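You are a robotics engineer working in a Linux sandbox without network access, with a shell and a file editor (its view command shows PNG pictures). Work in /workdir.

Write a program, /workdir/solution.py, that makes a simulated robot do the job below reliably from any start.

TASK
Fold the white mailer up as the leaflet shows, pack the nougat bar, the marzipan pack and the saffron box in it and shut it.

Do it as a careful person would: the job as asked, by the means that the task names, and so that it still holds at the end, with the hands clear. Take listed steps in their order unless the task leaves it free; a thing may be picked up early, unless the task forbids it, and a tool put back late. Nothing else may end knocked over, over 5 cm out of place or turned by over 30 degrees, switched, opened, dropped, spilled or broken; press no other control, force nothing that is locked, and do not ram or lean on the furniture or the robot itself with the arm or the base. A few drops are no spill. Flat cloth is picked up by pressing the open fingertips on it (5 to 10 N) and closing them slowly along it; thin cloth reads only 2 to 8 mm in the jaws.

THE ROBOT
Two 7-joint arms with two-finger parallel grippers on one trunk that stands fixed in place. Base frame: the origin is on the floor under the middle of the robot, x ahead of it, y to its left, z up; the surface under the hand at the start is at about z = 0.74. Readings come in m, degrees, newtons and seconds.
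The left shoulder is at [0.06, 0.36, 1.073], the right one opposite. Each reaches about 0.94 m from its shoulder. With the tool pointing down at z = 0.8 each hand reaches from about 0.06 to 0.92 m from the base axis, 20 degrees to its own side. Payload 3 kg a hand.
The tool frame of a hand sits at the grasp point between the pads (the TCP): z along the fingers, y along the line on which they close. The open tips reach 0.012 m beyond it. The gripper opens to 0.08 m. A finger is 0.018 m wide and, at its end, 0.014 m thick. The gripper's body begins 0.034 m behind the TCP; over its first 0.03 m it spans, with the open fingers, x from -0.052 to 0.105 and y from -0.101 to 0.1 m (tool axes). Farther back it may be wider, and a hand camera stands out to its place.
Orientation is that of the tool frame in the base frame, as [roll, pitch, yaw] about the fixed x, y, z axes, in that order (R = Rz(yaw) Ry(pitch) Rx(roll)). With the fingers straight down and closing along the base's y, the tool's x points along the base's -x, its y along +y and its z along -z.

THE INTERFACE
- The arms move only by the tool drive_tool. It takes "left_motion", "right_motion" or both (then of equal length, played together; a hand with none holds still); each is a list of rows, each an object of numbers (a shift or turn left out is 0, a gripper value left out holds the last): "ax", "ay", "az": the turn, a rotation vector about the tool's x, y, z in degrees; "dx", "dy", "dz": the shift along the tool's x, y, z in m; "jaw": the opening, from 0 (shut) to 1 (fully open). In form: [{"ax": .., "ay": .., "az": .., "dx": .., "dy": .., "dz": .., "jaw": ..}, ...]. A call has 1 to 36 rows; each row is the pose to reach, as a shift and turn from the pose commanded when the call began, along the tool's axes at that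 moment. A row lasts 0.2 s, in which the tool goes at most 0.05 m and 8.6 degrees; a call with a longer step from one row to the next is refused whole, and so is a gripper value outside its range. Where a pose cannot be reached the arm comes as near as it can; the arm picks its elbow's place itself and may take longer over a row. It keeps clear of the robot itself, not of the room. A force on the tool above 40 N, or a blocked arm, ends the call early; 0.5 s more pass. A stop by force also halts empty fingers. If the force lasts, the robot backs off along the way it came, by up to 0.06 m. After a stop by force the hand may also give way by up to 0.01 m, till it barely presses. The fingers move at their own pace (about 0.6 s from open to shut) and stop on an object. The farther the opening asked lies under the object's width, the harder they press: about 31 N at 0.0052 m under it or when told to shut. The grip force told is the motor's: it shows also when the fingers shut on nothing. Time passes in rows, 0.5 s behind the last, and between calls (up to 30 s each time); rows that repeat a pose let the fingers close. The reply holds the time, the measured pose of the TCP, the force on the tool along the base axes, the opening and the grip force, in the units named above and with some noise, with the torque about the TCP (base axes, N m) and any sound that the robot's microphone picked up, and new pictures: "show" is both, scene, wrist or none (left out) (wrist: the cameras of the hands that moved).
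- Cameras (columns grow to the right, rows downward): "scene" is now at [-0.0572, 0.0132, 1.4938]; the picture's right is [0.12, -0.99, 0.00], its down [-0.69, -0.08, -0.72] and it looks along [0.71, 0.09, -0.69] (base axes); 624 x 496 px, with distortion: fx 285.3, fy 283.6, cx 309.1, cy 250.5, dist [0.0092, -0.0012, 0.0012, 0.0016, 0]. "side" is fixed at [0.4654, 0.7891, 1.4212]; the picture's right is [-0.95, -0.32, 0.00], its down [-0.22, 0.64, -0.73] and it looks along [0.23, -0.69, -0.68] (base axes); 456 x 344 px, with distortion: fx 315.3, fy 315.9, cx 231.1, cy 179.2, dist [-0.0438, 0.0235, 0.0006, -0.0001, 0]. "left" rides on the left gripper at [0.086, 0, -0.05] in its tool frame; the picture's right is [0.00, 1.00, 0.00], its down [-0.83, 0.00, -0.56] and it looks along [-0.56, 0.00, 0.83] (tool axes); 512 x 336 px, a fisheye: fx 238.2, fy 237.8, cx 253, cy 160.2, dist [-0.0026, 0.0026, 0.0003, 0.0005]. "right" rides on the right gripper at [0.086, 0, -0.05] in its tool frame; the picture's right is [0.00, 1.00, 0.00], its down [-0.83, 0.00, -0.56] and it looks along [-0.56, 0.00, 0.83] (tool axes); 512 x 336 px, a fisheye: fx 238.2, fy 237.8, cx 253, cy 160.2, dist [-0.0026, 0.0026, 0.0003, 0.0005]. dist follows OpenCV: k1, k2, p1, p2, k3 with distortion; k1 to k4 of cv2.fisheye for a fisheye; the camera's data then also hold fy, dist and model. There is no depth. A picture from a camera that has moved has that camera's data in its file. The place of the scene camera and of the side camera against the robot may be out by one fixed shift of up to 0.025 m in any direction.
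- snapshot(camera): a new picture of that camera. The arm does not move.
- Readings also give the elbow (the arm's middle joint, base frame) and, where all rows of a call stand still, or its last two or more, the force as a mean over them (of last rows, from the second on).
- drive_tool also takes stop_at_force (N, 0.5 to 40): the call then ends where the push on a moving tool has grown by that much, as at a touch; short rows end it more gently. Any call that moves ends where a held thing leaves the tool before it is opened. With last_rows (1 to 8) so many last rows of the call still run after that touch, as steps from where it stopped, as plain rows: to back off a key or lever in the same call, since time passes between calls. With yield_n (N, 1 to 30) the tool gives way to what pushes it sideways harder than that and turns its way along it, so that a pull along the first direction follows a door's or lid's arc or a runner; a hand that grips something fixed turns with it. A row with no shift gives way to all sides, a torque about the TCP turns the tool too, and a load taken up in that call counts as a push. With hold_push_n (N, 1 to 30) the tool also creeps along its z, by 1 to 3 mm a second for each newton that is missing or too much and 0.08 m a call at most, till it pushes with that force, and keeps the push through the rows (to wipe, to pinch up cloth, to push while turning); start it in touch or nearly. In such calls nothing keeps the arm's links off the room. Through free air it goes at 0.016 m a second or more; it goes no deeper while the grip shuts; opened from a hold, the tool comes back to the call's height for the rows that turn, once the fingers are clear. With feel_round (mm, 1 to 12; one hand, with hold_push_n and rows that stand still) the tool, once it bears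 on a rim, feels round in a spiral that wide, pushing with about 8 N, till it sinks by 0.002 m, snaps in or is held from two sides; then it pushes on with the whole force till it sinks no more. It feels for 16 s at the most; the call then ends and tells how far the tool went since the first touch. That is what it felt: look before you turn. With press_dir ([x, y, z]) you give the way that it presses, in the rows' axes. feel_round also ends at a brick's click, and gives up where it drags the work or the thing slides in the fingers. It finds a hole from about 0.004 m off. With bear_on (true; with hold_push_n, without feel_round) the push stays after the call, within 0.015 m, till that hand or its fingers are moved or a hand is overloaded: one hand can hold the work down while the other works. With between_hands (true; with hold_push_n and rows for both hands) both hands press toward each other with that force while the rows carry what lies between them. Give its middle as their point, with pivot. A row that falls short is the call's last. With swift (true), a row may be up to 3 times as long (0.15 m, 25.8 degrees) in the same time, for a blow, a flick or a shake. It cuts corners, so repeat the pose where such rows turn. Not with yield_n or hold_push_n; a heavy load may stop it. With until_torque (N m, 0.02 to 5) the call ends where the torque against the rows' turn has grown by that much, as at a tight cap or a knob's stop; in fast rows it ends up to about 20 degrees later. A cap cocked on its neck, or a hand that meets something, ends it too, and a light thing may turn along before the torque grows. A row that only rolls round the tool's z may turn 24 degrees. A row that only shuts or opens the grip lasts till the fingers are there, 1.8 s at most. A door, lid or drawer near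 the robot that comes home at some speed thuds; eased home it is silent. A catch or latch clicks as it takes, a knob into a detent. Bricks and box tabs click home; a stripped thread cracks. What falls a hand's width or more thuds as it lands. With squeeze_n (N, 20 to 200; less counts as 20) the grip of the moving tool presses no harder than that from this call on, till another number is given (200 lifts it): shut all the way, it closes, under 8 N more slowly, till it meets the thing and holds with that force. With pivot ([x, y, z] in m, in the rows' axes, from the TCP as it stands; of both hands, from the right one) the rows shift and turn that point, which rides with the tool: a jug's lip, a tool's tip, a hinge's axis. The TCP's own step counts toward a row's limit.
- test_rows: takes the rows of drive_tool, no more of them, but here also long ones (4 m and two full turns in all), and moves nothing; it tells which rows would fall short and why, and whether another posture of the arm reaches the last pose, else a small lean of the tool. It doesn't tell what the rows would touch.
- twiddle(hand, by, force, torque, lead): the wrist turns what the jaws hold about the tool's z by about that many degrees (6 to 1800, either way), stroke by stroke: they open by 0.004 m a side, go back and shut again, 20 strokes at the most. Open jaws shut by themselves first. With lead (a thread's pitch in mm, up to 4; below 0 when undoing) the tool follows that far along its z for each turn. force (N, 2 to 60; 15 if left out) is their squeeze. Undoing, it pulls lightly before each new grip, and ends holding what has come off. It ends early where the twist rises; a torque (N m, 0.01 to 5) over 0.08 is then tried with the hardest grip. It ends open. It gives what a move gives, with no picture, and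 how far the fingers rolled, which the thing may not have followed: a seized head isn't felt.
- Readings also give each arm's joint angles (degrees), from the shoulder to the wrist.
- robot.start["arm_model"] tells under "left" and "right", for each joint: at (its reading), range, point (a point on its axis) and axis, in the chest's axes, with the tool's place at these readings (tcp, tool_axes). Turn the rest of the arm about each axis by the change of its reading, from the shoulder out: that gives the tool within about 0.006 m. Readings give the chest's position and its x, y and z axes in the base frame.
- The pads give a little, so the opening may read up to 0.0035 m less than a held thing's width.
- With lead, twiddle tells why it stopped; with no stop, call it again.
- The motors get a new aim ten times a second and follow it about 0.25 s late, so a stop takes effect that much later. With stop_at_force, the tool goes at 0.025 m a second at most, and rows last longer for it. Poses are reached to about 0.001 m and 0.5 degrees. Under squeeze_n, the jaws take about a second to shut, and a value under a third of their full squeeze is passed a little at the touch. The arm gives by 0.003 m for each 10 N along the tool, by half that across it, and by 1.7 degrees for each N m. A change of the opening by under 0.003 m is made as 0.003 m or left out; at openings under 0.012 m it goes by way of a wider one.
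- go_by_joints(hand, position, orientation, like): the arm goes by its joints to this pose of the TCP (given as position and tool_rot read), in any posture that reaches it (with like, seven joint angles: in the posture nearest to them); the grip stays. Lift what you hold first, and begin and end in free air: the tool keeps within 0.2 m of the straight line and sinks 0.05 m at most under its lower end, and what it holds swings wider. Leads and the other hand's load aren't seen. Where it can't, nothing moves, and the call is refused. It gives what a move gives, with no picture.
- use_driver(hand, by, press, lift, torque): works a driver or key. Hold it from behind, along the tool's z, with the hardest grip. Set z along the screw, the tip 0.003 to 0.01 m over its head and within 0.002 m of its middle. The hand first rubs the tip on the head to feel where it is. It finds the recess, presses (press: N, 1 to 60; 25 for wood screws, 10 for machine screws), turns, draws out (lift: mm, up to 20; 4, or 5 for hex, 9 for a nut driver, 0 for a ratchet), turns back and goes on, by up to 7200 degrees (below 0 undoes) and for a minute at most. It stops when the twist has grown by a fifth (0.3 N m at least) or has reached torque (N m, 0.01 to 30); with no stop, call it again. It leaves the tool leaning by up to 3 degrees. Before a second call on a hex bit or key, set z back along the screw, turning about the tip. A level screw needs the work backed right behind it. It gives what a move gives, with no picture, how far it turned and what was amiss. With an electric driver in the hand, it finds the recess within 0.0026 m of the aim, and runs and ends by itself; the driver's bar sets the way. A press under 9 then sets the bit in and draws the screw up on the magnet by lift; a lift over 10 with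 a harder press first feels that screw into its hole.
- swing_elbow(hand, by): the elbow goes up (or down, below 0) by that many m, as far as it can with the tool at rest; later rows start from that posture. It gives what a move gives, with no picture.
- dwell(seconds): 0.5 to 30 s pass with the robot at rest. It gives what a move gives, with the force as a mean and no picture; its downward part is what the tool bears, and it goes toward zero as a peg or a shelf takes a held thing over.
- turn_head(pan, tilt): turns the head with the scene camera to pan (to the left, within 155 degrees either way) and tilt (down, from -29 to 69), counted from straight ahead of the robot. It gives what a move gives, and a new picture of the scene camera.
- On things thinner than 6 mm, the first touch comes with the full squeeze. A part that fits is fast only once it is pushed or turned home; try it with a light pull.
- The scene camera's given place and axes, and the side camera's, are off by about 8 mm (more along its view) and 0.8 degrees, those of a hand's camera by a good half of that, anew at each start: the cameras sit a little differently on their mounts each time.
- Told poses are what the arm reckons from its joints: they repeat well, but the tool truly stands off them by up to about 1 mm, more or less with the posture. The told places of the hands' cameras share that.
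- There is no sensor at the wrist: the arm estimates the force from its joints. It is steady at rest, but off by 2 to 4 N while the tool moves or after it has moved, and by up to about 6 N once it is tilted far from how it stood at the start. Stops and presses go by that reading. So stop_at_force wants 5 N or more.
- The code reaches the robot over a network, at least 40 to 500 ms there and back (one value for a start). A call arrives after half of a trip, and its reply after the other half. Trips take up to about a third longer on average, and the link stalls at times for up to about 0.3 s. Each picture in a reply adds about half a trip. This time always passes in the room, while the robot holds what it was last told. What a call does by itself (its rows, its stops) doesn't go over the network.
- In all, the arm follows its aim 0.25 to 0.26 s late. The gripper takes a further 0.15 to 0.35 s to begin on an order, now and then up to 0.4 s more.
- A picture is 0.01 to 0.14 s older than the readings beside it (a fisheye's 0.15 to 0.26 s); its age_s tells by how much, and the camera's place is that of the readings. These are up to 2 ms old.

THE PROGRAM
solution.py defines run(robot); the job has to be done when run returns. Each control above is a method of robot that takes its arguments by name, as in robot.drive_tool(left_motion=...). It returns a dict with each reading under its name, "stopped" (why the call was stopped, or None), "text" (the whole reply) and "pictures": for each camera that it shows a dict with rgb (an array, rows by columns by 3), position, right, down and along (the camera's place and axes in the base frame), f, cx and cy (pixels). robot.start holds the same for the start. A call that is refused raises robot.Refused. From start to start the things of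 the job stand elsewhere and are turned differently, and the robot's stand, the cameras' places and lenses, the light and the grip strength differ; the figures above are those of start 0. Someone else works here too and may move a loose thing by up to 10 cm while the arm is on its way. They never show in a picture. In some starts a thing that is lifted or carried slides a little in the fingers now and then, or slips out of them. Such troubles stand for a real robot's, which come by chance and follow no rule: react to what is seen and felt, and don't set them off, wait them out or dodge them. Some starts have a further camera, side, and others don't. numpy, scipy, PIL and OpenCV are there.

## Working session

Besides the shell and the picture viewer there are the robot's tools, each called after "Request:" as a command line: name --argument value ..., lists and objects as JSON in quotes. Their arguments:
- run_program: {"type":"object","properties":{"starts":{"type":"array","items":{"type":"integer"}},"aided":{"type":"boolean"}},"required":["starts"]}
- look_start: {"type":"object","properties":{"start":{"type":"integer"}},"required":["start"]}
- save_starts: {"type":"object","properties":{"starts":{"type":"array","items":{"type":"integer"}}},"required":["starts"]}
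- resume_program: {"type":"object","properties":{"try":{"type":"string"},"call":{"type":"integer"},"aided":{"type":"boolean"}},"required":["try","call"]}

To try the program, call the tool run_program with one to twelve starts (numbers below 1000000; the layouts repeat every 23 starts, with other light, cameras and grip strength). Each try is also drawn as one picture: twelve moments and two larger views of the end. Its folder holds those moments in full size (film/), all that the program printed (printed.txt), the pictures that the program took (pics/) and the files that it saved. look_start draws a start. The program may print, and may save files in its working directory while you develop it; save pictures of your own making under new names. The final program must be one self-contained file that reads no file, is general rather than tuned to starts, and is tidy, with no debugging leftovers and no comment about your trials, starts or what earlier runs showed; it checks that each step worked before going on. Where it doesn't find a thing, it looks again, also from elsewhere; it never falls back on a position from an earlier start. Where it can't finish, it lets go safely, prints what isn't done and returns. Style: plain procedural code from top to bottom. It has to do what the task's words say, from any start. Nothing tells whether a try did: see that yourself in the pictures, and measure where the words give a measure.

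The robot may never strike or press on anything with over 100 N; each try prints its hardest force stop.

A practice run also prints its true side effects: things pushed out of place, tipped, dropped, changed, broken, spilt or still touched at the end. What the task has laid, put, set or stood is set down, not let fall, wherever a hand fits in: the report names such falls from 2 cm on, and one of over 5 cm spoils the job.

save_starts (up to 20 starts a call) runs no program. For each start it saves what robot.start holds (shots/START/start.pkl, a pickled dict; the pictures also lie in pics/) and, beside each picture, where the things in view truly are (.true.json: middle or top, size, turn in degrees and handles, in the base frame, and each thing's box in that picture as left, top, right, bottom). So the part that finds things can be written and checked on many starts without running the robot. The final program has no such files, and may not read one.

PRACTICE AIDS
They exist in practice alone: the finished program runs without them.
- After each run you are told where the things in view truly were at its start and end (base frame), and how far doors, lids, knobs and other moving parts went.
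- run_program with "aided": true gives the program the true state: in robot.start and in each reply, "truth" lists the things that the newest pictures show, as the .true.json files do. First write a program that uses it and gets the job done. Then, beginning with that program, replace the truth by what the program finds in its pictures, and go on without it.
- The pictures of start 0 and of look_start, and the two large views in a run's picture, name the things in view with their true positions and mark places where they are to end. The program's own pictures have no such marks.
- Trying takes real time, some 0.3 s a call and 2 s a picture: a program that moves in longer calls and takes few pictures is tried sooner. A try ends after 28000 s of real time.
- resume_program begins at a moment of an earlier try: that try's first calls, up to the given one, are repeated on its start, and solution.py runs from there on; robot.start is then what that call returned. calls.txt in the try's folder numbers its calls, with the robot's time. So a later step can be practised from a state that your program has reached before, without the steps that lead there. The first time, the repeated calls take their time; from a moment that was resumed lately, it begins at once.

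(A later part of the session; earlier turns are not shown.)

Request:
run_program --starts '[168,169,170,171,172,173,174,175,176,177,178,179]'

```text
start 168: the program ran to its end; ended at 681 s after 295 calls; force stops 0; side effects: none; picture: runs/131_start168/film.png
truly, at the start (base frame, m): white mailer middle [0.663, 0.187, 0.741], turned -13.0 degrees; nougat bar middle [0.764, -0.192, 0.754], turned -98.0 degrees; white mailer inside top [0.663, 0.191, 0.743], turned -13.0 degrees; marzipan pack middle [0.68, -0.18, 0.755], turned -98.0 degrees; saffron box middle [0.596, -0.168, 0.754], turned -98.0 degrees; white mailer left inner wall middle [0.462, 0.232, 0.741], turned to 0.0 degrees (shut 90.0, open 0.0); white mailer left wall top middle [0.498, 0.224, 0.741], turned to 0.0 degrees (shut 90.0, open 0.0); white mailer left outer wall middle [0.534, 0.216, 0.741], turned to -0.0 degrees (shut 90.0, open 0.0); white mailer left back ear middle [0.565, 0.3, 0.741], turned to 0.0 degrees (shut 90.0, open 0.0); white mailer left front ear middle [0.526, 0.127, 0.741], turned to -0.0 degrees (shut 90.0, open 0.0); white mailer left lid wing middle [0.592, 0.385, 0.741], turned to 0.0 degrees (shut 90.0, open 0.0); white mailer back wall middle [0.682, 0.275, 0.741], turned to -0.0 degrees (shut 90.0, open 0.0); white mailer front wall middle [0.643, 0.099, 0.741], turned to 0.0 degrees (shut 90.0, open 0.0); goods tray middle [0.68, -0.18, 0.746], turned -98.0 degrees; white mailer lid middle [0.701, 0.361, 0.741], turned to -0.0 degrees (shut 90.0, open 0.0); white mailer tuck flap middle [0.72, 0.444, 0.741], turned to -0.0 degrees (shut 90.0, open 0.0)
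truly, at the end (base frame, m): white mailer middle [0.572, 0.102, 0.741], turned -92.0 degrees; nougat bar middle [0.578, 0.1, 0.769], turned -91.0 degrees; white mailer inside top [0.576, 0.102, 0.743], turned -92.0 degrees; marzipan pack middle [0.576, 0.136, 0.752], turned 180.0 degrees; saffron box middle [0.567, 0.063, 0.751], turned 178.0 degrees; white mailer right wall top middle [0.569, 0.007, 0.808], turned to 92.2 degrees (shut 90.0, open 0.0); white mailer lid middle [0.572, 0.102, 0.806], turned to 91.2 degrees (shut 90.0, open 0.0); white mailer right lid wing middle [0.571, 0.015, 0.782], turned to 89.1 degrees (shut 90.0, open 0.0); white mailer right inner wall middle [0.569, 0.011, 0.775], turned to 87.2 degrees (shut 90.0, open 0.0); white mailer right outer wall middle [0.569, 0.004, 0.775], turned to 89.6 degrees (shut 90.0, open 0.0); white mailer right front ear middle [0.537, 0.008, 0.774], turned to 89.5 degrees (shut 90.0, open 0.0); white mailer right back ear middle [0.6, 0.006, 0.773], turned to 89.5 degrees (shut 90.0, open 0.0); white mailer tuck flap middle [0.518, 0.104, 0.774], turned to 88.5 degrees (shut 90.0, open 0.0); white mailer front wall middle [0.515, 0.104, 0.775], turned to 89.3 degrees (shut 90.0, open 0.0); white mailer back wall middle [0.628, 0.101, 0.775], turned to 91.0 degrees (shut 90.0, open 0.0); white mailer left wall top middle [0.575, 0.197, 0.808], turned to 90.8 degrees (shut 90.0, open 0.0)
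truly, parts that move: white mailer left inner wall turns from 90 (shut) to 0 (open) degrees: 0 at the start, -2 to 105.1 on the way, 88.6 at the end; white mailer left wall top turns from 90 (shut) to 0 (open) degrees: 0 at the start, -2.3 to 96.7 on the way, 90.8 at the end; white mailer left outer wall turns from 90 (shut) to 0 (open) degrees: -0 at the start, -0 to 90.4 on the way, 89.6 at the end; white mailer left back ear turns from 90 (shut) to 0 (open) degrees: 0 at the start, 0 to 123.7 on the way, 89.5 at the end; white mailer left front ear turns from 90 (shut) to 0 (open) degrees: -0 at the start, -36.2 to 162.6 on the way, 89.5 at the end; white mailer left lid wing turns from 90 (shut) to 0 (open) degrees: 0 at the start, -1.1 to 89.1 on the way, 89.1 at the end; white mailer back wall turns from 90 (shut) to 0 (open) degrees: -0 at the start, -0 to 91.8 on the way, 91 at the end; white mailer front wall turns from 90 (shut) to 0 (open) degrees: 0 at the start, 0 to 151.8 on the way, 89.3 at the end
The mailer is folded, packed and shut.

start 169: the program ran to its end; ended at 609 s after 267 calls; force stops 0; side effects: none; picture: runs/131_start169/film.png
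truly, at the start (base frame, m): white mailer middle [0.541, 0.176, 0.741], turned 0.0 degrees; nougat bar middle [0.647, -0.013, 0.754], turned 1.0 degrees; white mailer inside top [0.542, 0.18, 0.743], turned 0.0 degrees; marzipan pack middle [0.648, -0.098, 0.755], turned 1.0 degrees; saffron box middle [0.65, -0.183, 0.754], turned 1.0 degrees; white mailer lid middle [0.543, 0.354, 0.741], turned to -0.0 degrees (shut 90.0, open 0.0); white mailer back wall middle [0.542, 0.266, 0.741], turned to -0.0 degrees (shut 90.0, open 0.0); white mailer right lid wing middle [0.655, 0.353, 0.741], turned to 0.0 degrees (shut 90.0, open 0.0); white mailer right back ear middle [0.662, 0.264, 0.741], turned to 0.0 degrees (shut 90.0, open 0.0); white mailer tuck flap middle [0.543, 0.439, 0.741], turned to -0.0 degrees (shut 90.0, open 0.0); white mailer right outer wall middle [0.673, 0.175, 0.741], turned to -0.0 degrees (shut 90.0, open 0.0); white mailer left lid wing middle [0.431, 0.355, 0.741], turned to 0.0 degrees (shut 90.0, open 0.0); white mailer left back ear middle [0.422, 0.265, 0.741], turned to 0.0 degrees (shut 90.0, open 0.0); white mailer right wall top middle [0.71, 0.175, 0.741], turned to 0.0 degrees (shut 90.0, open 0.0); white mailer right inner wall middle [0.747, 0.174, 0.741], turned to 0.0 degrees (shut 90.0, open 0.0); goods tray middle [0.648, -0.098, 0.746], turned 1.0 degrees
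truly, at the end (base frame, m): white mailer middle [0.528, 0.196, 0.741], turned -79.0 degrees; nougat bar middle [0.533, 0.195, 0.769], turned 101.0 degrees; white mailer inside top [0.532, 0.197, 0.743], turned -79.0 degrees; marzipan pack middle [0.523, 0.23, 0.752], turned 12.0 degrees; saffron box middle [0.528, 0.154, 0.751], turned 12.0 degrees; white mailer left wall top middle [0.51, 0.29, 0.808], turned to 90.5 degrees (shut 90.0, open 0.0); white mailer lid middle [0.528, 0.196, 0.806], turned to 91.3 degrees (shut 90.0, open 0.0); white mailer left lid wing middle [0.513, 0.282, 0.781], turned to 89.1 degrees (shut 90.0, open 0.0); white mailer left inner wall middle [0.511, 0.286, 0.775], turned to 88.9 degrees (shut 90.0, open 0.0); white mailer left outer wall middle [0.509, 0.293, 0.775], turned to 89.6 degrees (shut 90.0, open 0.0); white mailer left front ear middle [0.479, 0.284, 0.774], turned to 89.5 degrees (shut 90.0, open 0.0); white mailer left back ear middle [0.54, 0.295, 0.773], turned to 89.5 degrees (shut 90.0, open 0.0); white mailer front wall middle [0.472, 0.185, 0.775], turned to 89.3 degrees (shut 90.0, open 0.0); white mailer tuck flap middle [0.475, 0.186, 0.774], turned to 88.3 degrees (shut 90.0, open 0.0); white mailer back wall middle [0.583, 0.206, 0.775], turned to 91.1 degrees (shut 90.0, open 0.0); white mailer right wall top middle [0.545, 0.102, 0.808], turned to 92.4 degrees (shut 90.0, open 0.0)
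truly, parts that move: white mailer lid turns from 90 (shut) to 0 (open) degrees: -0 at the start, -89 to 91.3 on the way, 91.3 at the end; white mailer back wall turns from 90 (shut) to 0 (open) degrees: -0 at the start, -0 to 92.2 on the way, 91.1 at the end; white mailer right lid wing turns from 90 (shut) to 0 (open) degrees: 0 at the start, -15.3 to 89.4 on the way, 89.1 at the end; white mailer right back ear turns from 90 (shut) to 0 (open) degrees: 0 at the start, 0 to 172 on the way, 89.5 at the end; white mailer tuck flap turns from 90 (shut) to 0 (open) degrees: -0 at the start, -0 to 152.5 on the way, 88.3 at the end; white mailer right outer wall turns from 90 (shut) to 0 (open) degrees: -0 at the start, -0 to 90.3 on the way, 89.6 at the end; white mailer left lid wing turns from 90 (shut) to 0 (open) degrees: 0 at the start, -0.2 to 91.8 on the way, 89.1 at the end; white mailer left back ear turns from 90 (shut) to 0 (open) degrees: 0 at the start, 0 to 121.3 on the way, 89.5 at the end
The mailer is folded, packed and shut.

start 170: the program ran to its end; ended at 665 s after 264 calls; force stops 0; side effects: none; picture: runs/131_start170/film.png
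truly, at the start (base frame, m): white mailer middle [0.608, 0.164, 0.741], turned 40.0 degrees; nougat bar middle [0.639, -0.324, 0.754], turned -153.0 degrees; white mailer inside top [0.605, 0.167, 0.743], turned 40.0 degrees; marzipan pack middle [0.601, -0.248, 0.755], turned -153.0 degrees; saffron box middle [0.562, -0.172, 0.754], turned -153.0 degrees; white mailer right back ear middle [0.643, 0.309, 0.741], turned to 0.0 degrees (shut 90.0, open 0.0); white mailer back wall middle [0.55, 0.233, 0.741], turned to -0.0 degrees (shut 90.0, open 0.0); white mailer right outer wall middle [0.709, 0.248, 0.741], turned to -0.0 degrees (shut 90.0, open 0.0); white mailer right wall top middle [0.737, 0.272, 0.741], turned to 0.0 degrees (shut 90.0, open 0.0); white mailer right front ear middle [0.757, 0.173, 0.741], turned to -0.0 degrees (shut 90.0, open 0.0); white mailer right lid wing middle [0.579, 0.373, 0.741], turned to 0.0 degrees (shut 90.0, open 0.0); white mailer front wall middle [0.665, 0.095, 0.741], turned to 0.0 degrees (shut 90.0, open 0.0); white mailer right inner wall middle [0.765, 0.295, 0.741], turned to 0.0 degrees (shut 90.0, open 0.0); white mailer lid middle [0.493, 0.301, 0.741], turned to -0.0 degrees (shut 90.0, open 0.0); goods tray middle [0.601, -0.248, 0.746], turned -153.0 degrees; white mailer left back ear middle [0.459, 0.155, 0.741], turned to 0.0 degrees (shut 90.0, open 0.0)
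truly, at the end (base frame, m): white mailer middle [0.573, 0.099, 0.741], turned -92.0 degrees; nougat bar middle [0.578, 0.1, 0.769], turned -92.0 degrees; white mailer inside top [0.577, 0.099, 0.743], turned -92.0 degrees; marzipan pack middle [0.576, 0.134, 0.752], turned 178.0 degrees; saffron box middle [0.564, 0.061, 0.751], turned 178.0 degrees; white mailer right wall top middle [0.569, 0.004, 0.808], turned to 91.4 degrees (shut 90.0, open 0.0); white mailer lid middle [0.573, 0.099, 0.806], turned to 91.3 degrees (shut 90.0, open 0.0); white mailer right lid wing middle [0.571, 0.012, 0.781], turned to 89.1 degrees (shut 90.0, open 0.0); white mailer right inner wall middle [0.569, 0.008, 0.775], turned to 88.0 degrees (shut 90.0, open 0.0); white mailer right outer wall middle [0.569, 0.001, 0.775], turned to 89.6 degrees (shut 90.0, open 0.0); white mailer right front ear middle [0.537, 0.005, 0.774], turned to 89.5 degrees (shut 90.0, open 0.0); white mailer right back ear middle [0.6, 0.003, 0.773], turned to 89.5 degrees (shut 90.0, open 0.0); white mailer front wall middle [0.516, 0.101, 0.775], turned to 89.3 degrees (shut 90.0, open 0.0); white mailer tuck flap middle [0.519, 0.101, 0.774], turned to 88.3 degrees (shut 90.0, open 0.0); white mailer back wall middle [0.629, 0.097, 0.775], turned to 91.1 degrees (shut 90.0, open 0.0); white mailer left wall top middle [0.576, 0.194, 0.809], turned to 89.8 degrees (shut 90.0, open 0.0)
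truly, parts that move: white mailer right back ear turns from 90 (shut) to 0 (open) degrees: 0 at the start, 0 to 172 on the way, 89.5 at the end; white mailer back wall turns from 90 (shut) to 0 (open) degrees: -0 at the start, -0 to 91.9 on the way, 91.1 at the end; white mailer right outer wall turns from 90 (shut) to 0 (open) degrees: -0 at the start, -0 to 90.4 on the way, 89.6 at the end; white mailer right wall top turns from 90 (shut) to 0 (open) degrees: 0 at the start, 0 to 98.3 on the way, 91.4 at the end; white mailer right front ear turns from 90 (shut) to 0 (open) degrees: -0 at the start, -42.3 to 171.3 on the way, 89.5 at the end; white mailer right lid wing turns from 90 (shut) to 0 (open) degrees: 0 at the start, -1 to 92.7 on the way, 89.1 at the end; white mailer front wall turns from 90 (shut) to 0 (open) degrees: 0 at the start, 0 to 153.3 on the way, 89.3 at the end; white mailer right inner wall turns from 90 (shut) to 0 (open) degrees: 0 at the start, 0 to 108.9 on the way, 88 at the end
The mailer is folded, packed and shut.

start 171: the program ran to its end; ended at 655 s after 285 calls; force stops 0; side effects: none; picture: runs/131_start171/film.png
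truly, at the start (base frame, m): white mailer middle [0.677, 0.221, 0.741], turned -47.0 degrees; nougat bar middle [0.84, -0.095, 0.754], turned -40.0 degrees; white mailer inside top [0.68, 0.224, 0.743], turned -47.0 degrees; marzipan pack middle [0.785, -0.16, 0.755], turned -40.0 degrees; saffron box middle [0.73, -0.224, 0.754], turned -40.0 degrees; white mailer left outer wall middle [0.587, 0.318, 0.741], turned to -0.0 degrees (shut 90.0, open 0.0); white mailer left wall top middle [0.562, 0.345, 0.741], turned to -0.0 degrees (shut 90.0, open 0.0); white mailer left front ear middle [0.531, 0.249, 0.741], turned to -0.0 degrees (shut 90.0, open 0.0); white mailer left inner wall middle [0.538, 0.371, 0.741], turned to 0.0 degrees (shut 90.0, open 0.0); white mailer left back ear middle [0.661, 0.369, 0.741], turned to 0.0 degrees (shut 90.0, open 0.0); goods tray middle [0.785, -0.16, 0.746], turned -40.0 degrees; white mailer front wall middle [0.611, 0.16, 0.741], turned to 0.0 degrees (shut 90.0, open 0.0); white mailer back wall middle [0.743, 0.282, 0.741], turned to -0.0 degrees (shut 90.0, open 0.0); white mailer left lid wing middle [0.732, 0.424, 0.741], turned to 0.0 degrees (shut 90.0, open 0.0); white mailer lid middle [0.808, 0.342, 0.741], turned to -0.0 degrees (shut 90.0, open 0.0); white mailer right front ear middle [0.694, 0.073, 0.741], turned to -0.0 degrees (shut 90.0, open 0.0)
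truly, at the end (base frame, m): white mailer middle [0.565, 0.101, 0.741], turned -91.0 degrees; nougat bar middle [0.571, 0.104, 0.769], turned 88.0 degrees; white mailer inside top [0.569, 0.101, 0.743], turned -91.0 degrees; marzipan pack middle [0.569, 0.134, 0.752], turned -4.0 degrees; saffron box middle [0.558, 0.063, 0.751], turned -1.0 degrees; white mailer right wall top middle [0.563, 0.006, 0.808], turned to 92.8 degrees (shut 90.0, open 0.0); white mailer lid middle [0.565, 0.101, 0.806], turned to 91.2 degrees (shut 90.0, open 0.0); white mailer right lid wing middle [0.564, 0.014, 0.781], turned to 89.1 degrees (shut 90.0, open 0.0); white mailer right inner wall middle [0.563, 0.01, 0.775], turned to 86.6 degrees (shut 90.0, open 0.0); white mailer right outer wall middle [0.562, 0.003, 0.775], turned to 89.6 degrees (shut 90.0, open 0.0); white mailer right front ear middle [0.531, 0.007, 0.774], turned to 89.5 degrees (shut 90.0, open 0.0); white mailer right back ear middle [0.593, 0.006, 0.773], turned to 89.5 degrees (shut 90.0, open 0.0); white mailer tuck flap middle [0.511, 0.103, 0.774], turned to 88.5 degrees (shut 90.0, open 0.0); white mailer front wall middle [0.508, 0.103, 0.775], turned to 89.3 degrees (shut 90.0, open 0.0); white mailer back wall middle [0.621, 0.1, 0.775], turned to 91.1 degrees (shut 90.0, open 0.0); white mailer left wall top middle [0.567, 0.197, 0.808], turned to 91.2 degrees (shut 90.0, open 0.0)
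truly, parts that move: white mailer left outer wall turns from 90 (shut) to 0 (open) degrees: -0 at the start, -0.6 to 90.4 on the way, 89.6 at the end; white mailer left wall top turns from 90 (shut) to 0 (open) degrees: -0 at the start, -0.1 to 97.5 on the way, 91.2 at the end; white mailer left front ear turns from 90 (shut) to 0 (open) degrees: -0 at the start, -35.4 to 162 on the way, 89.5 at the end; white mailer left inner wall turns from 90 (shut) to 0 (open) degrees: 0 at the start, 0 to 105.6 on the way, 88.2 at the end; white mailer left back ear turns from 90 (shut) to 0 (open) degrees: 0 at the start, 0 to 120.5 on the way, 89.5 at the end; white mailer front wall turns from 90 (shut) to 0 (open) degrees: 0 at the start, 0 to 151.7 on the way, 89.3 at the end; white mailer back wall turns from 90 (shut) to 0 (open) degrees: -0 at the start, -0 to 92 on the way, 91.1 at the end; white mailer left lid wing turns from 90 (shut) to 0 (open) degrees: 0 at the start, -0.6 to 92.5 on the way, 89.1 at the end
The mailer is folded, packed and shut.

start 172: the program ran to its end; ended at 565 s after 267 calls; force stops 0; side effects: none; picture: runs/131_start172/film.png
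truly, at the start (base frame, m): white mailer middle [0.582, -0.038, 0.741], turned 39.0 degrees; nougat bar middle [0.558, -0.394, 0.754], turned 138.0 degrees; white mailer inside top [0.58, -0.035, 0.743], turned 39.0 degrees; marzipan pack middle [0.615, -0.331, 0.755], turned 138.0 degrees; saffron box middle [0.673, -0.269, 0.754], turned 138.0 degrees; white mailer back wall middle [0.526, 0.032, 0.741], turned to -0.0 degrees (shut 90.0, open 0.0); white mailer lid middle [0.47, 0.101, 0.741], turned to -0.0 degrees (shut 90.0, open 0.0); white mailer right back ear middle [0.62, 0.106, 0.741], turned to 0.0 degrees (shut 90.0, open 0.0); white mailer left back ear middle [0.433, -0.044, 0.741], turned to 0.0 degrees (shut 90.0, open 0.0); white mailer right lid wing middle [0.558, 0.171, 0.741], turned to 0.0 degrees (shut 90.0, open 0.0); white mailer right outer wall middle [0.685, 0.045, 0.741], turned to -0.0 degrees (shut 90.0, open 0.0); white mailer left lid wing middle [0.383, 0.031, 0.741], turned to 0.0 degrees (shut 90.0, open 0.0); white mailer left outer wall middle [0.479, -0.121, 0.741], turned to -0.0 degrees (shut 90.0, open 0.0); white mailer tuck flap middle [0.417, 0.167, 0.741], turned to -0.0 degrees (shut 90.0, open 0.0); white mailer front wall middle [0.638, -0.108, 0.741], turned to 0.0 degrees (shut 90.0, open 0.0); white mailer right wall top middle [0.714, 0.068, 0.741], turned to 0.0 degrees (shut 90.0, open 0.0)
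truly, at the end (base frame, m): white mailer middle [0.609, 0.019, 0.741], turned -91.0 degrees; nougat bar middle [0.616, 0.017, 0.769], turned -91.0 degrees; white mailer inside top [0.613, 0.018, 0.743], turned -91.0 degrees; marzipan pack middle [0.612, 0.052, 0.752], turned 180.0 degrees; saffron box middle [0.602, -0.022, 0.751], turned 180.0 degrees; white mailer right wall top middle [0.607, -0.077, 0.808], turned to 92.4 degrees (shut 90.0, open 0.0); white mailer lid middle [0.609, 0.019, 0.806], turned to 91.3 degrees (shut 90.0, open 0.0); white mailer right lid wing middle [0.609, -0.069, 0.781], turned to 89.1 degrees (shut 90.0, open 0.0); white mailer right inner wall middle [0.608, -0.073, 0.775], turned to 86.9 degrees (shut 90.0, open 0.0); white mailer right outer wall middle [0.607, -0.08, 0.775], turned to 89.6 degrees (shut 90.0, open 0.0); white mailer right front ear middle [0.576, -0.076, 0.774], turned to 89.5 degrees (shut 90.0, open 0.0); white mailer right back ear middle [0.638, -0.077, 0.773], turned to 89.5 degrees (shut 90.0, open 0.0); white mailer front wall middle [0.552, 0.019, 0.775], turned to 89.3 degrees (shut 90.0, open 0.0); white mailer tuck flap middle [0.555, 0.019, 0.774], turned to 88.3 degrees (shut 90.0, open 0.0); white mailer back wall middle [0.665, 0.018, 0.775], turned to 91.1 degrees (shut 90.0, open 0.0); white mailer left wall top middle [0.61, 0.114, 0.809], turned to 90.3 degrees (shut 90.0, open 0.0)
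truly, parts that move: white mailer back wall turns from 90 (shut) to 0 (open) degrees: -0 at the start, -0 to 91.4 on the way, 91.1 at the end; white mailer lid turns from 90 (shut) to 0 (open) degrees: -0 at the start, -87.2 to 91.3 on the way, 91.3 at the end; white mailer right back ear turns from 90 (shut) to 0 (open) degrees: 0 at the start, -1.1 to 172 on the way, 89.5 at the end; white mailer left back ear turns from 90 (shut) to 0 (open) degrees: 0 at the start, 0 to 120.9 on the way, 89.5 at the end; white mailer right lid wing turns from 90 (shut) to 0 (open) degrees: 0 at the start, -0.9 to 96.7 on the way, 89.1 at the end; white mailer right outer wall turns from 90 (shut) to 0 (open) degrees: -0 at the start, -0 to 90.3 on the way, 89.6 at the end; white mailer left lid wing turns from 90 (shut) to 0 (open) degrees: 0 at the start, -0.2 to 89.1 on the way, 89.1 at the end; white mailer left outer wall turns from 90 (shut) to 0 (open) degrees: -0 at the start, -0 to 90.4 on the way, 89.6 at the end
The mailer is folded, packed and shut.

start 173: the program ran to its end; ended at 567 s after 264 calls; force stops 0; side effects: none; picture: runs/131_start173/film.png
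truly, at the start (base frame, m): white mailer middle [0.618, 0.204, 0.741], turned -2.0 degrees; nougat bar middle [0.508, -0.145, 0.754], turned 110.0 degrees; white mailer inside top [0.618, 0.208, 0.743], turned -2.0 degrees; marzipan pack middle [0.588, -0.116, 0.755], turned 110.0 degrees; saffron box middle [0.668, -0.086, 0.754], turned 110.0 degrees; white mailer left outer wall middle [0.486, 0.208, 0.741], turned to -0.0 degrees (shut 90.0, open 0.0); white mailer left back ear middle [0.501, 0.296, 0.741], turned to 0.0 degrees (shut 90.0, open 0.0); white mailer back wall middle [0.621, 0.294, 0.741], turned to -0.0 degrees (shut 90.0, open 0.0); white mailer left wall top middle [0.449, 0.209, 0.741], turned to 0.0 degrees (shut 90.0, open 0.0); white mailer left front ear middle [0.496, 0.119, 0.741], turned to -0.0 degrees (shut 90.0, open 0.0); white mailer front wall middle [0.616, 0.114, 0.741], turned to 0.0 degrees (shut 90.0, open 0.0); white mailer left inner wall middle [0.413, 0.21, 0.741], turned to 0.0 degrees (shut 90.0, open 0.0); white mailer left lid wing middle [0.511, 0.386, 0.741], turned to 0.0 degrees (shut 90.0, open 0.0); white mailer lid middle [0.623, 0.383, 0.741], turned to -0.0 degrees (shut 90.0, open 0.0); goods tray middle [0.588, -0.116, 0.746], turned 110.0 degrees; white mailer right outer wall middle [0.75, 0.2, 0.741], turned to -0.0 degrees (shut 90.0, open 0.0)
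truly, at the end (base frame, m): white mailer middle [0.583, 0.159, 0.741], turned -89.0 degrees; nougat bar middle [0.587, 0.155, 0.769], turned 90.0 degrees; white mailer inside top [0.587, 0.159, 0.743], turned -89.0 degrees; marzipan pack middle [0.585, 0.192, 0.752], turned 1.0 degrees; saffron box middle [0.577, 0.12, 0.751], turned 2.0 degrees; white mailer left wall top middle [0.58, 0.254, 0.808], turned to 91.2 degrees (shut 90.0, open 0.0); white mailer lid middle [0.583, 0.159, 0.807], turned to 90.9 degrees (shut 90.0, open 0.0); white mailer left lid wing middle [0.582, 0.246, 0.782], turned to 89.1 degrees (shut 90.0, open 0.0); white mailer left inner wall middle [0.581, 0.25, 0.775], turned to 88.2 degrees (shut 90.0, open 0.0); white mailer left outer wall middle [0.58, 0.257, 0.775], turned to 89.6 degrees (shut 90.0, open 0.0); white mailer left front ear middle [0.549, 0.253, 0.774], turned to 89.5 degrees (shut 90.0, open 0.0); white mailer left back ear middle [0.611, 0.255, 0.773], turned to 89.5 degrees (shut 90.0, open 0.0); white mailer tuck flap middle [0.529, 0.157, 0.774], turned to 88.7 degrees (shut 90.0, open 0.0); white mailer front wall middle [0.526, 0.157, 0.775], turned to 89.2 degrees (shut 90.0, open 0.0); white mailer back wall middle [0.639, 0.16, 0.775], turned to 91.1 degrees (shut 90.0, open 0.0); white mailer right wall top middle [0.585, 0.064, 0.808], turned to 91.9 degrees (shut 90.0, open 0.0)
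truly, parts that move: white mailer left outer wall turns from 90 (shut) to 0 (open) degrees: -0 at the start, -0 to 90.4 on the way, 89.6 at the end; white mailer left back ear turns from 90 (shut) to 0 (open) degrees: 0 at the start, 0 to 118.9 on the way, 89.5 at the end; white mailer back wall turns from 90 (shut) to 0 (open) degrees: -0 at the start, -0 to 91.1 on the way, 91.1 at the end; white mailer left wall top turns from 90 (shut) to 0 (open) degrees: 0 at the start, 0 to 97.7 on the way, 91.2 at the end; white mailer left front ear turns from 90 (shut) to 0 (open) degrees: -0 at the start, -35 to 165.8 on the way, 89.5 at the end; white mailer front wall turns from 90 (shut) to 0 (open) degrees: 0 at the start, 0 to 151.6 on the way, 89.2 at the end; white mailer left inner wall turns from 90 (shut) to 0 (open) degrees: 0 at the start, 0 to 109.7 on the way, 88.2 at the end; white mailer left lid wing turns from 90 (shut) to 0 (open) degrees: 0 at the start, -1.5 to 91.7 on the way, 89.1 at the end
The mailer is folded, packed and shut.

start 174: the program ran to its end; ended at 618 s after 286 calls; force stops 0; side effects: none; picture: runs/131_start174/film.png
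truly, at the start (base frame, m): white mailer middle [0.683, 0.226, 0.741], turned 11.0 degrees; nougat bar middle [0.765, -0.306, 0.754], turned -152.0 degrees; white mailer inside top [0.682, 0.23, 0.743], turned 11.0 degrees; marzipan pack middle [0.724, -0.232, 0.755], turned -152.0 degrees; saffron box middle [0.684, -0.157, 0.754], turned -152.0 degrees; white mailer back wall middle [0.665, 0.315, 0.741], turned to -0.0 degrees (shut 90.0, open 0.0); white mailer left back ear middle [0.548, 0.29, 0.741], turned to 0.0 degrees (shut 90.0, open 0.0); white mailer left outer wall middle [0.553, 0.2, 0.741], turned to -0.0 degrees (shut 90.0, open 0.0); white mailer left wall top middle [0.517, 0.193, 0.741], turned to 0.0 degrees (shut 90.0, open 0.0); white mailer left lid wing middle [0.538, 0.379, 0.741], turned to 0.0 degrees (shut 90.0, open 0.0); white mailer lid middle [0.648, 0.401, 0.741], turned to -0.0 degrees (shut 90.0, open 0.0); white mailer left inner wall middle [0.482, 0.186, 0.741], turned to 0.0 degrees (shut 90.0, open 0.0); white mailer left front ear middle [0.583, 0.116, 0.741], turned to -0.0 degrees (shut 90.0, open 0.0); white mailer front wall middle [0.7, 0.138, 0.741], turned to 0.0 degrees (shut 90.0, open 0.0); white mailer right back ear middle [0.783, 0.337, 0.741], turned to 0.0 degrees (shut 90.0, open 0.0); white mailer right outer wall middle [0.812, 0.252, 0.741], turned to -0.0 degrees (shut 90.0, open 0.0)
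truly, at the end (base frame, m): white mailer middle [0.582, 0.101, 0.741], turned -94.0 degrees; nougat bar middle [0.588, 0.098, 0.769], turned -93.0 degrees; white mailer inside top [0.586, 0.101, 0.743], turned -94.0 degrees; marzipan pack middle [0.587, 0.134, 0.752], turned 174.0 degrees; saffron box middle [0.572, 0.062, 0.751], turned 175.0 degrees; white mailer right wall top middle [0.576, 0.006, 0.808], turned to 90.4 degrees (shut 90.0, open 0.0); white mailer lid middle [0.582, 0.101, 0.807], turned to 90.5 degrees (shut 90.0, open 0.0); white mailer right lid wing middle [0.577, 0.014, 0.782], turned to 89.1 degrees (shut 90.0, open 0.0); white mailer right inner wall middle [0.576, 0.01, 0.775], turned to 89.0 degrees (shut 90.0, open 0.0); white mailer right outer wall middle [0.576, 0.003, 0.775], turned to 89.6 degrees (shut 90.0, open 0.0); white mailer right front ear middle [0.544, 0.009, 0.774], turned to 89.5 degrees (shut 90.0, open 0.0); white mailer right back ear middle [0.606, 0.004, 0.773], turned to 89.5 degrees (shut 90.0, open 0.0); white mailer tuck flap middle [0.528, 0.105, 0.775], turned to 89.1 degrees (shut 90.0, open 0.0); white mailer front wall middle [0.525, 0.105, 0.775], turned to 89.2 degrees (shut 90.0, open 0.0); white mailer back wall middle [0.638, 0.098, 0.775], turned to 91.1 degrees (shut 90.0, open 0.0); white mailer left wall top middle [0.589, 0.196, 0.809], turned to 89.5 degrees (shut 90.0, open 0.0)
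truly, parts that move: white mailer back wall turns from 90 (shut) to 0 (open) degrees: -0 at the start, -0 to 91.4 on the way, 91.1 at the end; white mailer left back ear turns from 90 (shut) to 0 (open) degrees: 0 at the start, 0 to 117.3 on the way, 89.5 at the end; white mailer left outer wall turns from 90 (shut) to 0 (open) degrees: -0 at the start, -0 to 90.4 on the way, 89.6 at the end; white mailer left wall top turns from 90 (shut) to 0 (open) degrees: 0 at the start, 0 to 97.9 on the way, 89.5 at the end; white mailer left lid wing turns from 90 (shut) to 0 (open) degrees: 0 at the start, 0 to 90.3 on the way, 89.1 at the end; white mailer lid turns from 90 (shut) to 0 (open) degrees: -0 at the start, -86.9 to 90.5 on the way, 90.5 at the end; white mailer left inner wall turns from 90 (shut) to 0 (open) degrees: 0 at the start, 0 to 109.7 on the way, 89.9 at the end; white mailer left front ear turns from 90 (shut) to 0 (open) degrees: -0 at the start, -42.2 to 164.7 on the way, 89.5 at the end
The mailer is folded, packed and shut.

start 175: the program ran to its end; ended at 595 s after 268 calls; force stops 0; side effects: none; picture: runs/131_start175/film.png
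truly, at the start (base frame, m): white mailer middle [0.574, 0.239, 0.741], turned 25.0 degrees; nougat bar middle [0.481, -0.03, 0.754], turned -10.0 degrees; white mailer inside top [0.573, 0.242, 0.743], turned 25.0 degrees; marzipan pack middle [0.466, -0.114, 0.755], turned -10.0 degrees; saffron box middle [0.452, -0.198, 0.754], turned -10.0 degrees; white mailer back wall middle [0.536, 0.32, 0.741], turned to -0.0 degrees (shut 90.0, open 0.0); white mailer right back ear middle [0.646, 0.37, 0.741], turned to 0.0 degrees (shut 90.0, open 0.0); white mailer right outer wall middle [0.694, 0.294, 0.741], turned to -0.0 degrees (shut 90.0, open 0.0); white mailer front wall middle [0.612, 0.157, 0.741], turned to 0.0 degrees (shut 90.0, open 0.0); white mailer lid middle [0.499, 0.4, 0.741], turned to -0.0 degrees (shut 90.0, open 0.0); white mailer right wall top middle [0.727, 0.31, 0.741], turned to 0.0 degrees (shut 90.0, open 0.0); white mailer right front ear middle [0.72, 0.209, 0.741], turned to -0.0 degrees (shut 90.0, open 0.0); white mailer left back ear middle [0.428, 0.268, 0.741], turned to 0.0 degrees (shut 90.0, open 0.0); white mailer left outer wall middle [0.454, 0.183, 0.741], turned to -0.0 degrees (shut 90.0, open 0.0); white mailer right lid wing middle [0.6, 0.448, 0.741], turned to 0.0 degrees (shut 90.0, open 0.0); white mailer right inner wall middle [0.76, 0.325, 0.741], turned to 0.0 degrees (shut 90.0, open 0.0)
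truly, at the end (base frame, m): white mailer middle [0.448, 0.187, 0.741], turned -89.0 degrees; nougat bar middle [0.454, 0.185, 0.769], turned 89.0 degrees; white mailer inside top [0.452, 0.188, 0.743], turned -89.0 degrees; marzipan pack middle [0.45, 0.221, 0.752], turned 1.0 degrees; saffron box middle [0.44, 0.15, 0.751], turned 0.0 degrees; white mailer right wall top middle [0.449, 0.092, 0.808], turned to 91.7 degrees (shut 90.0, open 0.0); white mailer lid middle [0.448, 0.187, 0.806], turned to 91.0 degrees (shut 90.0, open 0.0); white mailer right lid wing middle [0.45, 0.1, 0.782], turned to 89.1 degrees (shut 90.0, open 0.0); white mailer right inner wall middle [0.449, 0.096, 0.775], turned to 87.7 degrees (shut 90.0, open 0.0); white mailer right outer wall middle [0.449, 0.089, 0.775], turned to 89.6 degrees (shut 90.0, open 0.0); white mailer right front ear middle [0.417, 0.092, 0.774], turned to 89.5 degrees (shut 90.0, open 0.0); white mailer right back ear middle [0.479, 0.093, 0.773], turned to 89.5 degrees (shut 90.0, open 0.0); white mailer tuck flap middle [0.394, 0.187, 0.774], turned to 88.6 degrees (shut 90.0, open 0.0); white mailer front wall middle [0.391, 0.187, 0.775], turned to 89.2 degrees (shut 90.0, open 0.0); white mailer back wall middle [0.503, 0.188, 0.775], turned to 91.1 degrees (shut 90.0, open 0.0); white mailer left wall top middle [0.446, 0.283, 0.809], turned to 90.2 degrees (shut 90.0, open 0.0)
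truly, parts that move: white mailer back wall turns from 90 (shut) to 0 (open) degrees: -0 at the start, -0 to 91.1 on the way, 91.1 at the end; white mailer right back ear turns from 90 (shut) to 0 (open) degrees: 0 at the start, 0 to 171.7 on the way, 89.5 at the end; white mailer right outer wall turns from 90 (shut) to 0 (open) degrees: -0 at the start, -0.1 to 90.4 on the way, 89.6 at the end; white mailer front wall turns from 90 (shut) to 0 (open) degrees: 0 at the start, 0 to 152.4 on the way, 89.2 at the end; white mailer lid turns from 90 (shut) to 0 (open) degrees: -0 at the start, -89.1 to 91 on the way, 91 at the end; white mailer right wall top turns from 90 (shut) to 0 (open) degrees: 0 at the start, 0 to 98.3 on the way, 91.7 at the end; white mailer right front ear turns from 90 (shut) to 0 (open) degrees: -0 at the start, -37.7 to 172 on the way, 89.5 at the end; white mailer left back ear turns from 90 (shut) to 0 (open) degrees: 0 at the start, 0 to 121.6 on the way, 89.5 at the end
The mailer is folded, packed and shut.

start 176: the program ran to its end; ended at 619 s after 266 calls; force stops 0; side effects: none; picture: runs/131_start176/film.png
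truly, at the start (base frame, m): white mailer middle [0.531, 0.216, 0.741], turned -63.0 degrees; nougat bar middle [0.679, -0.17, 0.754], turned -121.0 degrees; white mailer inside top [0.534, 0.218, 0.743], turned -63.0 degrees; marzipan pack middle [0.606, -0.126, 0.755], turned -121.0 degrees; saffron box middle [0.534, -0.082, 0.754], turned -121.0 degrees; white mailer left front ear middle [0.397, 0.283, 0.741], turned to -0.0 degrees (shut 90.0, open 0.0); goods tray middle [0.606, -0.126, 0.746], turned -121.0 degrees; white mailer left outer wall middle [0.471, 0.334, 0.741], turned to -0.0 degrees (shut 90.0, open 0.0); white mailer left wall top middle [0.454, 0.366, 0.741], turned to 0.0 degrees (shut 90.0, open 0.0); white mailer front wall middle [0.45, 0.175, 0.741], turned to 0.0 degrees (shut 90.0, open 0.0); white mailer left inner wall middle [0.438, 0.399, 0.741], turned to 0.0 degrees (shut 90.0, open 0.0); white mailer left back ear middle [0.555, 0.363, 0.741], turned to 0.0 degrees (shut 90.0, open 0.0); white mailer back wall middle [0.611, 0.257, 0.741], turned to -0.0 degrees (shut 90.0, open 0.0); white mailer right front ear middle [0.506, 0.069, 0.741], turned to -0.0 degrees (shut 90.0, open 0.0); white mailer right outer wall middle [0.59, 0.098, 0.741], turned to -0.0 degrees (shut 90.0, open 0.0); white mailer left lid wing middle [0.639, 0.396, 0.741], turned to 0.0 degrees (shut 90.0, open 0.0)
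truly, at the end (base frame, m): white mailer middle [0.527, 0.199, 0.741], turned -81.0 degrees; nougat bar middle [0.531, 0.199, 0.769], turned -81.0 degrees; white mailer inside top [0.531, 0.2, 0.743], turned -81.0 degrees; marzipan pack middle [0.524, 0.232, 0.752], turned -172.0 degrees; saffron box middle [0.526, 0.158, 0.751], turned -171.0 degrees; white mailer left wall top middle [0.512, 0.293, 0.808], turned to 90.9 degrees (shut 90.0, open 0.0); white mailer lid middle [0.527, 0.199, 0.806], turned to 91.3 degrees (shut 90.0, open 0.0); white mailer left lid wing middle [0.515, 0.285, 0.781], turned to 89.1 degrees (shut 90.0, open 0.0); white mailer left inner wall middle [0.513, 0.289, 0.775], turned to 88.5 degrees (shut 90.0, open 0.0); white mailer left outer wall middle [0.512, 0.296, 0.775], turned to 89.6 degrees (shut 90.0, open 0.0); white mailer left front ear middle [0.481, 0.288, 0.774], turned to 89.5 degrees (shut 90.0, open 0.0); white mailer left back ear middle [0.543, 0.298, 0.773], turned to 89.5 degrees (shut 90.0, open 0.0); white mailer front wall middle [0.471, 0.19, 0.775], turned to 89.3 degrees (shut 90.0, open 0.0); white mailer tuck flap middle [0.473, 0.191, 0.774], turned to 88.3 degrees (shut 90.0, open 0.0); white mailer back wall middle [0.582, 0.207, 0.775], turned to 91.1 degrees (shut 90.0, open 0.0); white mailer right wall top middle [0.541, 0.105, 0.808], turned to 91.9 degrees (shut 90.0, open 0.0)
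truly, parts that move: white mailer left front ear turns from 90 (shut) to 0 (open) degrees: -0 at the start, -36.9 to 164.4 on the way, 89.5 at the end; white mailer left outer wall turns from 90 (shut) to 0 (open) degrees: -0 at the start, -0 to 90.4 on the way, 89.6 at the end; white mailer left wall top turns from 90 (shut) to 0 (open) degrees: 0 at the start, 0 to 97.8 on the way, 90.9 at the end; white mailer front wall turns from 90 (shut) to 0 (open) degrees: 0 at the start, 0 to 152.2 on the way, 89.3 at the end; white mailer left inner wall turns from 90 (shut) to 0 (open) degrees: 0 at the start, 0 to 109.7 on the way, 88.5 at the end; white mailer left back ear turns from 90 (shut) to 0 (open) degrees: 0 at the start, 0 to 121.4 on the way, 89.5 at the end; white mailer back wall turns from 90 (shut) to 0 (open) degrees: -0 at the start, -0 to 91.9 on the way, 91.1 at the end; white mailer right front ear turns from 90 (shut) to 0 (open) degrees: -0 at the start, -36.9 to 172 on the way, 89.5 at the end
The mailer is folded, packed and shut.

start 177: the program ran to its end; ended at 649 s after 265 calls; force stops 0; side effects: none; picture: runs/131_start177/film.png
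truly, at the start (base frame, m): white mailer middle [0.499, 0.045, 0.741], turned -124.0 degrees; nougat bar middle [0.481, -0.235, 0.754], turned 59.0 degrees; white mailer inside top [0.502, 0.043, 0.743], turned -124.0 degrees; marzipan pack middle [0.554, -0.279, 0.755], turned 59.0 degrees; saffron box middle [0.627, -0.322, 0.754], turned 59.0 degrees; goods tray middle [0.554, -0.279, 0.746], turned 59.0 degrees; white mailer left outer wall middle [0.573, 0.155, 0.741], turned to -0.0 degrees (shut 90.0, open 0.0); white mailer left wall top middle [0.594, 0.185, 0.741], turned to 0.0 degrees (shut 90.0, open 0.0); white mailer left back ear middle [0.64, 0.095, 0.741], turned to 0.0 degrees (shut 90.0, open 0.0); white mailer left inner wall middle [0.614, 0.215, 0.741], turned to 0.0 degrees (shut 90.0, open 0.0); white mailer left front ear middle [0.493, 0.194, 0.741], turned to -0.0 degrees (shut 90.0, open 0.0); white mailer back wall middle [0.574, -0.005, 0.741], turned to -0.0 degrees (shut 90.0, open 0.0); white mailer right lid wing middle [0.584, -0.147, 0.741], turned to 0.0 degrees (shut 90.0, open 0.0); white mailer front wall middle [0.425, 0.095, 0.741], turned to 0.0 degrees (shut 90.0, open 0.0); white mailer right inner wall middle [0.384, -0.125, 0.741], turned to 0.0 degrees (shut 90.0, open 0.0); white mailer right back ear middle [0.505, -0.104, 0.741], turned to 0.0 degrees (shut 90.0, open 0.0)
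truly, at the end (base frame, m): white mailer middle [0.553, 0.082, 0.741], turned -93.0 degrees; nougat bar middle [0.558, 0.081, 0.769], turned 87.0 degrees; white mailer inside top [0.557, 0.082, 0.743], turned -93.0 degrees; marzipan pack middle [0.558, 0.116, 0.752], turned -3.0 degrees; saffron box middle [0.545, 0.043, 0.751], turned -3.0 degrees; white mailer right wall top middle [0.547, -0.013, 0.808], turned to 92.4 degrees (shut 90.0, open 0.0); white mailer lid middle [0.553, 0.082, 0.807], turned to 90.5 degrees (shut 90.0, open 0.0); white mailer right lid wing middle [0.549, -0.006, 0.782], turned to 89.1 degrees (shut 90.0, open 0.0); white mailer right inner wall middle [0.548, -0.009, 0.775], turned to 87.0 degrees (shut 90.0, open 0.0); white mailer right outer wall middle [0.547, -0.017, 0.775], turned to 89.6 degrees (shut 90.0, open 0.0); white mailer right front ear middle [0.516, -0.011, 0.774], turned to 89.5 degrees (shut 90.0, open 0.0); white mailer right back ear middle [0.578, -0.015, 0.773], turned to 89.5 degrees (shut 90.0, open 0.0); white mailer tuck flap middle [0.499, 0.085, 0.775], turned to 89.2 degrees (shut 90.0, open 0.0); white mailer front wall middle [0.496, 0.085, 0.775], turned to 89.3 degrees (shut 90.0, open 0.0); white mailer back wall middle [0.609, 0.078, 0.775], turned to 91.1 degrees (shut 90.0, open 0.0); white mailer left wall top middle [0.559, 0.177, 0.808], turned to 91.2 degrees (shut 90.0, open 0.0)
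truly, parts that move: white mailer left outer wall turns from 90 (shut) to 0 (open) degrees: -0 at the start, -0 to 90.4 on the way, 89.6 at the end; white mailer left wall top turns from 90 (shut) to 0 (open) degrees: 0 at the start, 0 to 97.6 on the way, 91.2 at the end; white mailer left back ear turns from 90 (shut) to 0 (open) degrees: 0 at the start, 0 to 120.9 on the way, 89.5 at the end; white mailer left inner wall turns from 90 (shut) to 0 (open) degrees: 0 at the start, 0 to 109.7 on the way, 88.2 at the end; white mailer left front ear turns from 90 (shut) to 0 (open) degrees: -0 at the start, -33 to 161.2 on the way, 89.5 at the end; white mailer back wall turns from 90 (shut) to 0 (open) degrees: -0 at the start, -0 to 92.3 on the way, 91.1 at the end; white mailer right lid wing turns from 90 (shut) to 0 (open) degrees: 0 at the start, -1.6 to 90.3 on the way, 89.1 at the end; white mailer front wall turns from 90 (shut) to 0 (open) degrees: 0 at the start, 0 to 151 on the way, 89.3 at the end
The mailer is folded, packed and shut.

start 178: the program ran to its end; ended at 568 s after 268 calls; force stops 0; side effects: none; picture: runs/131_start178/film.png
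truly, at the start (base frame, m): white mailer middle [0.501, 0.309, 0.741], turned -67.0 degrees; nougat bar middle [0.732, -0.16, 0.754], turned -103.0 degrees; white mailer inside top [0.505, 0.311, 0.743], turned -67.0 degrees; marzipan pack middle [0.649, -0.14, 0.755], turned -103.0 degrees; saffron box middle [0.566, -0.121, 0.754], turned -103.0 degrees; goods tray middle [0.649, -0.14, 0.746], turned -103.0 degrees; white mailer back wall middle [0.585, 0.344, 0.741], turned to -0.0 degrees (shut 90.0, open 0.0); white mailer right back ear middle [0.63, 0.232, 0.741], turned to 0.0 degrees (shut 90.0, open 0.0); white mailer lid middle [0.666, 0.378, 0.741], turned to -0.0 degrees (shut 90.0, open 0.0); white mailer right outer wall middle [0.552, 0.187, 0.741], turned to -0.0 degrees (shut 90.0, open 0.0); white mailer right lid wing middle [0.709, 0.275, 0.741], turned to 0.0 degrees (shut 90.0, open 0.0); white mailer left back ear middle [0.537, 0.454, 0.741], turned to 0.0 degrees (shut 90.0, open 0.0); white mailer right wall top middle [0.567, 0.153, 0.741], turned to 0.0 degrees (shut 90.0, open 0.0); white mailer front wall middle [0.419, 0.274, 0.741], turned to 0.0 degrees (shut 90.0, open 0.0); white mailer left outer wall middle [0.45, 0.431, 0.741], turned to -0.0 degrees (shut 90.0, open 0.0); white mailer right inner wall middle [0.581, 0.12, 0.741], turned to 0.0 degrees (shut 90.0, open 0.0)
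truly, at the end (base frame, m): white mailer middle [0.574, 0.12, 0.741], turned -90.0 degrees; nougat bar middle [0.578, 0.12, 0.769], turned -91.0 degrees; white mailer inside top [0.578, 0.12, 0.743], turned -90.0 degrees; marzipan pack middle [0.576, 0.154, 0.752], turned 180.0 degrees; saffron box middle [0.568, 0.081, 0.751], turned -177.0 degrees; white mailer right wall top middle [0.574, 0.025, 0.808], turned to 91.7 degrees (shut 90.0, open 0.0); white mailer lid middle [0.574, 0.12, 0.807], turned to 90.7 degrees (shut 90.0, open 0.0); white mailer right lid wing middle [0.575, 0.033, 0.782], turned to 89.1 degrees (shut 90.0, open 0.0); white mailer right inner wall middle [0.574, 0.029, 0.775], turned to 87.7 degrees (shut 90.0, open 0.0); white mailer right outer wall middle [0.574, 0.022, 0.775], turned to 89.6 degrees (shut 90.0, open 0.0); white mailer right front ear middle [0.542, 0.025, 0.774], turned to 89.5 degrees (shut 90.0, open 0.0); white mailer right back ear middle [0.605, 0.025, 0.773], turned to 89.5 degrees (shut 90.0, open 0.0); white mailer tuck flap middle [0.52, 0.12, 0.775], turned to 89.0 degrees (shut 90.0, open 0.0); white mailer front wall middle [0.517, 0.12, 0.775], turned to 89.2 degrees (shut 90.0, open 0.0); white mailer back wall middle [0.63, 0.121, 0.775], turned to 91.1 degrees (shut 90.0, open 0.0); white mailer left wall top middle [0.574, 0.216, 0.808], turned to 90.8 degrees (shut 90.0, open 0.0)
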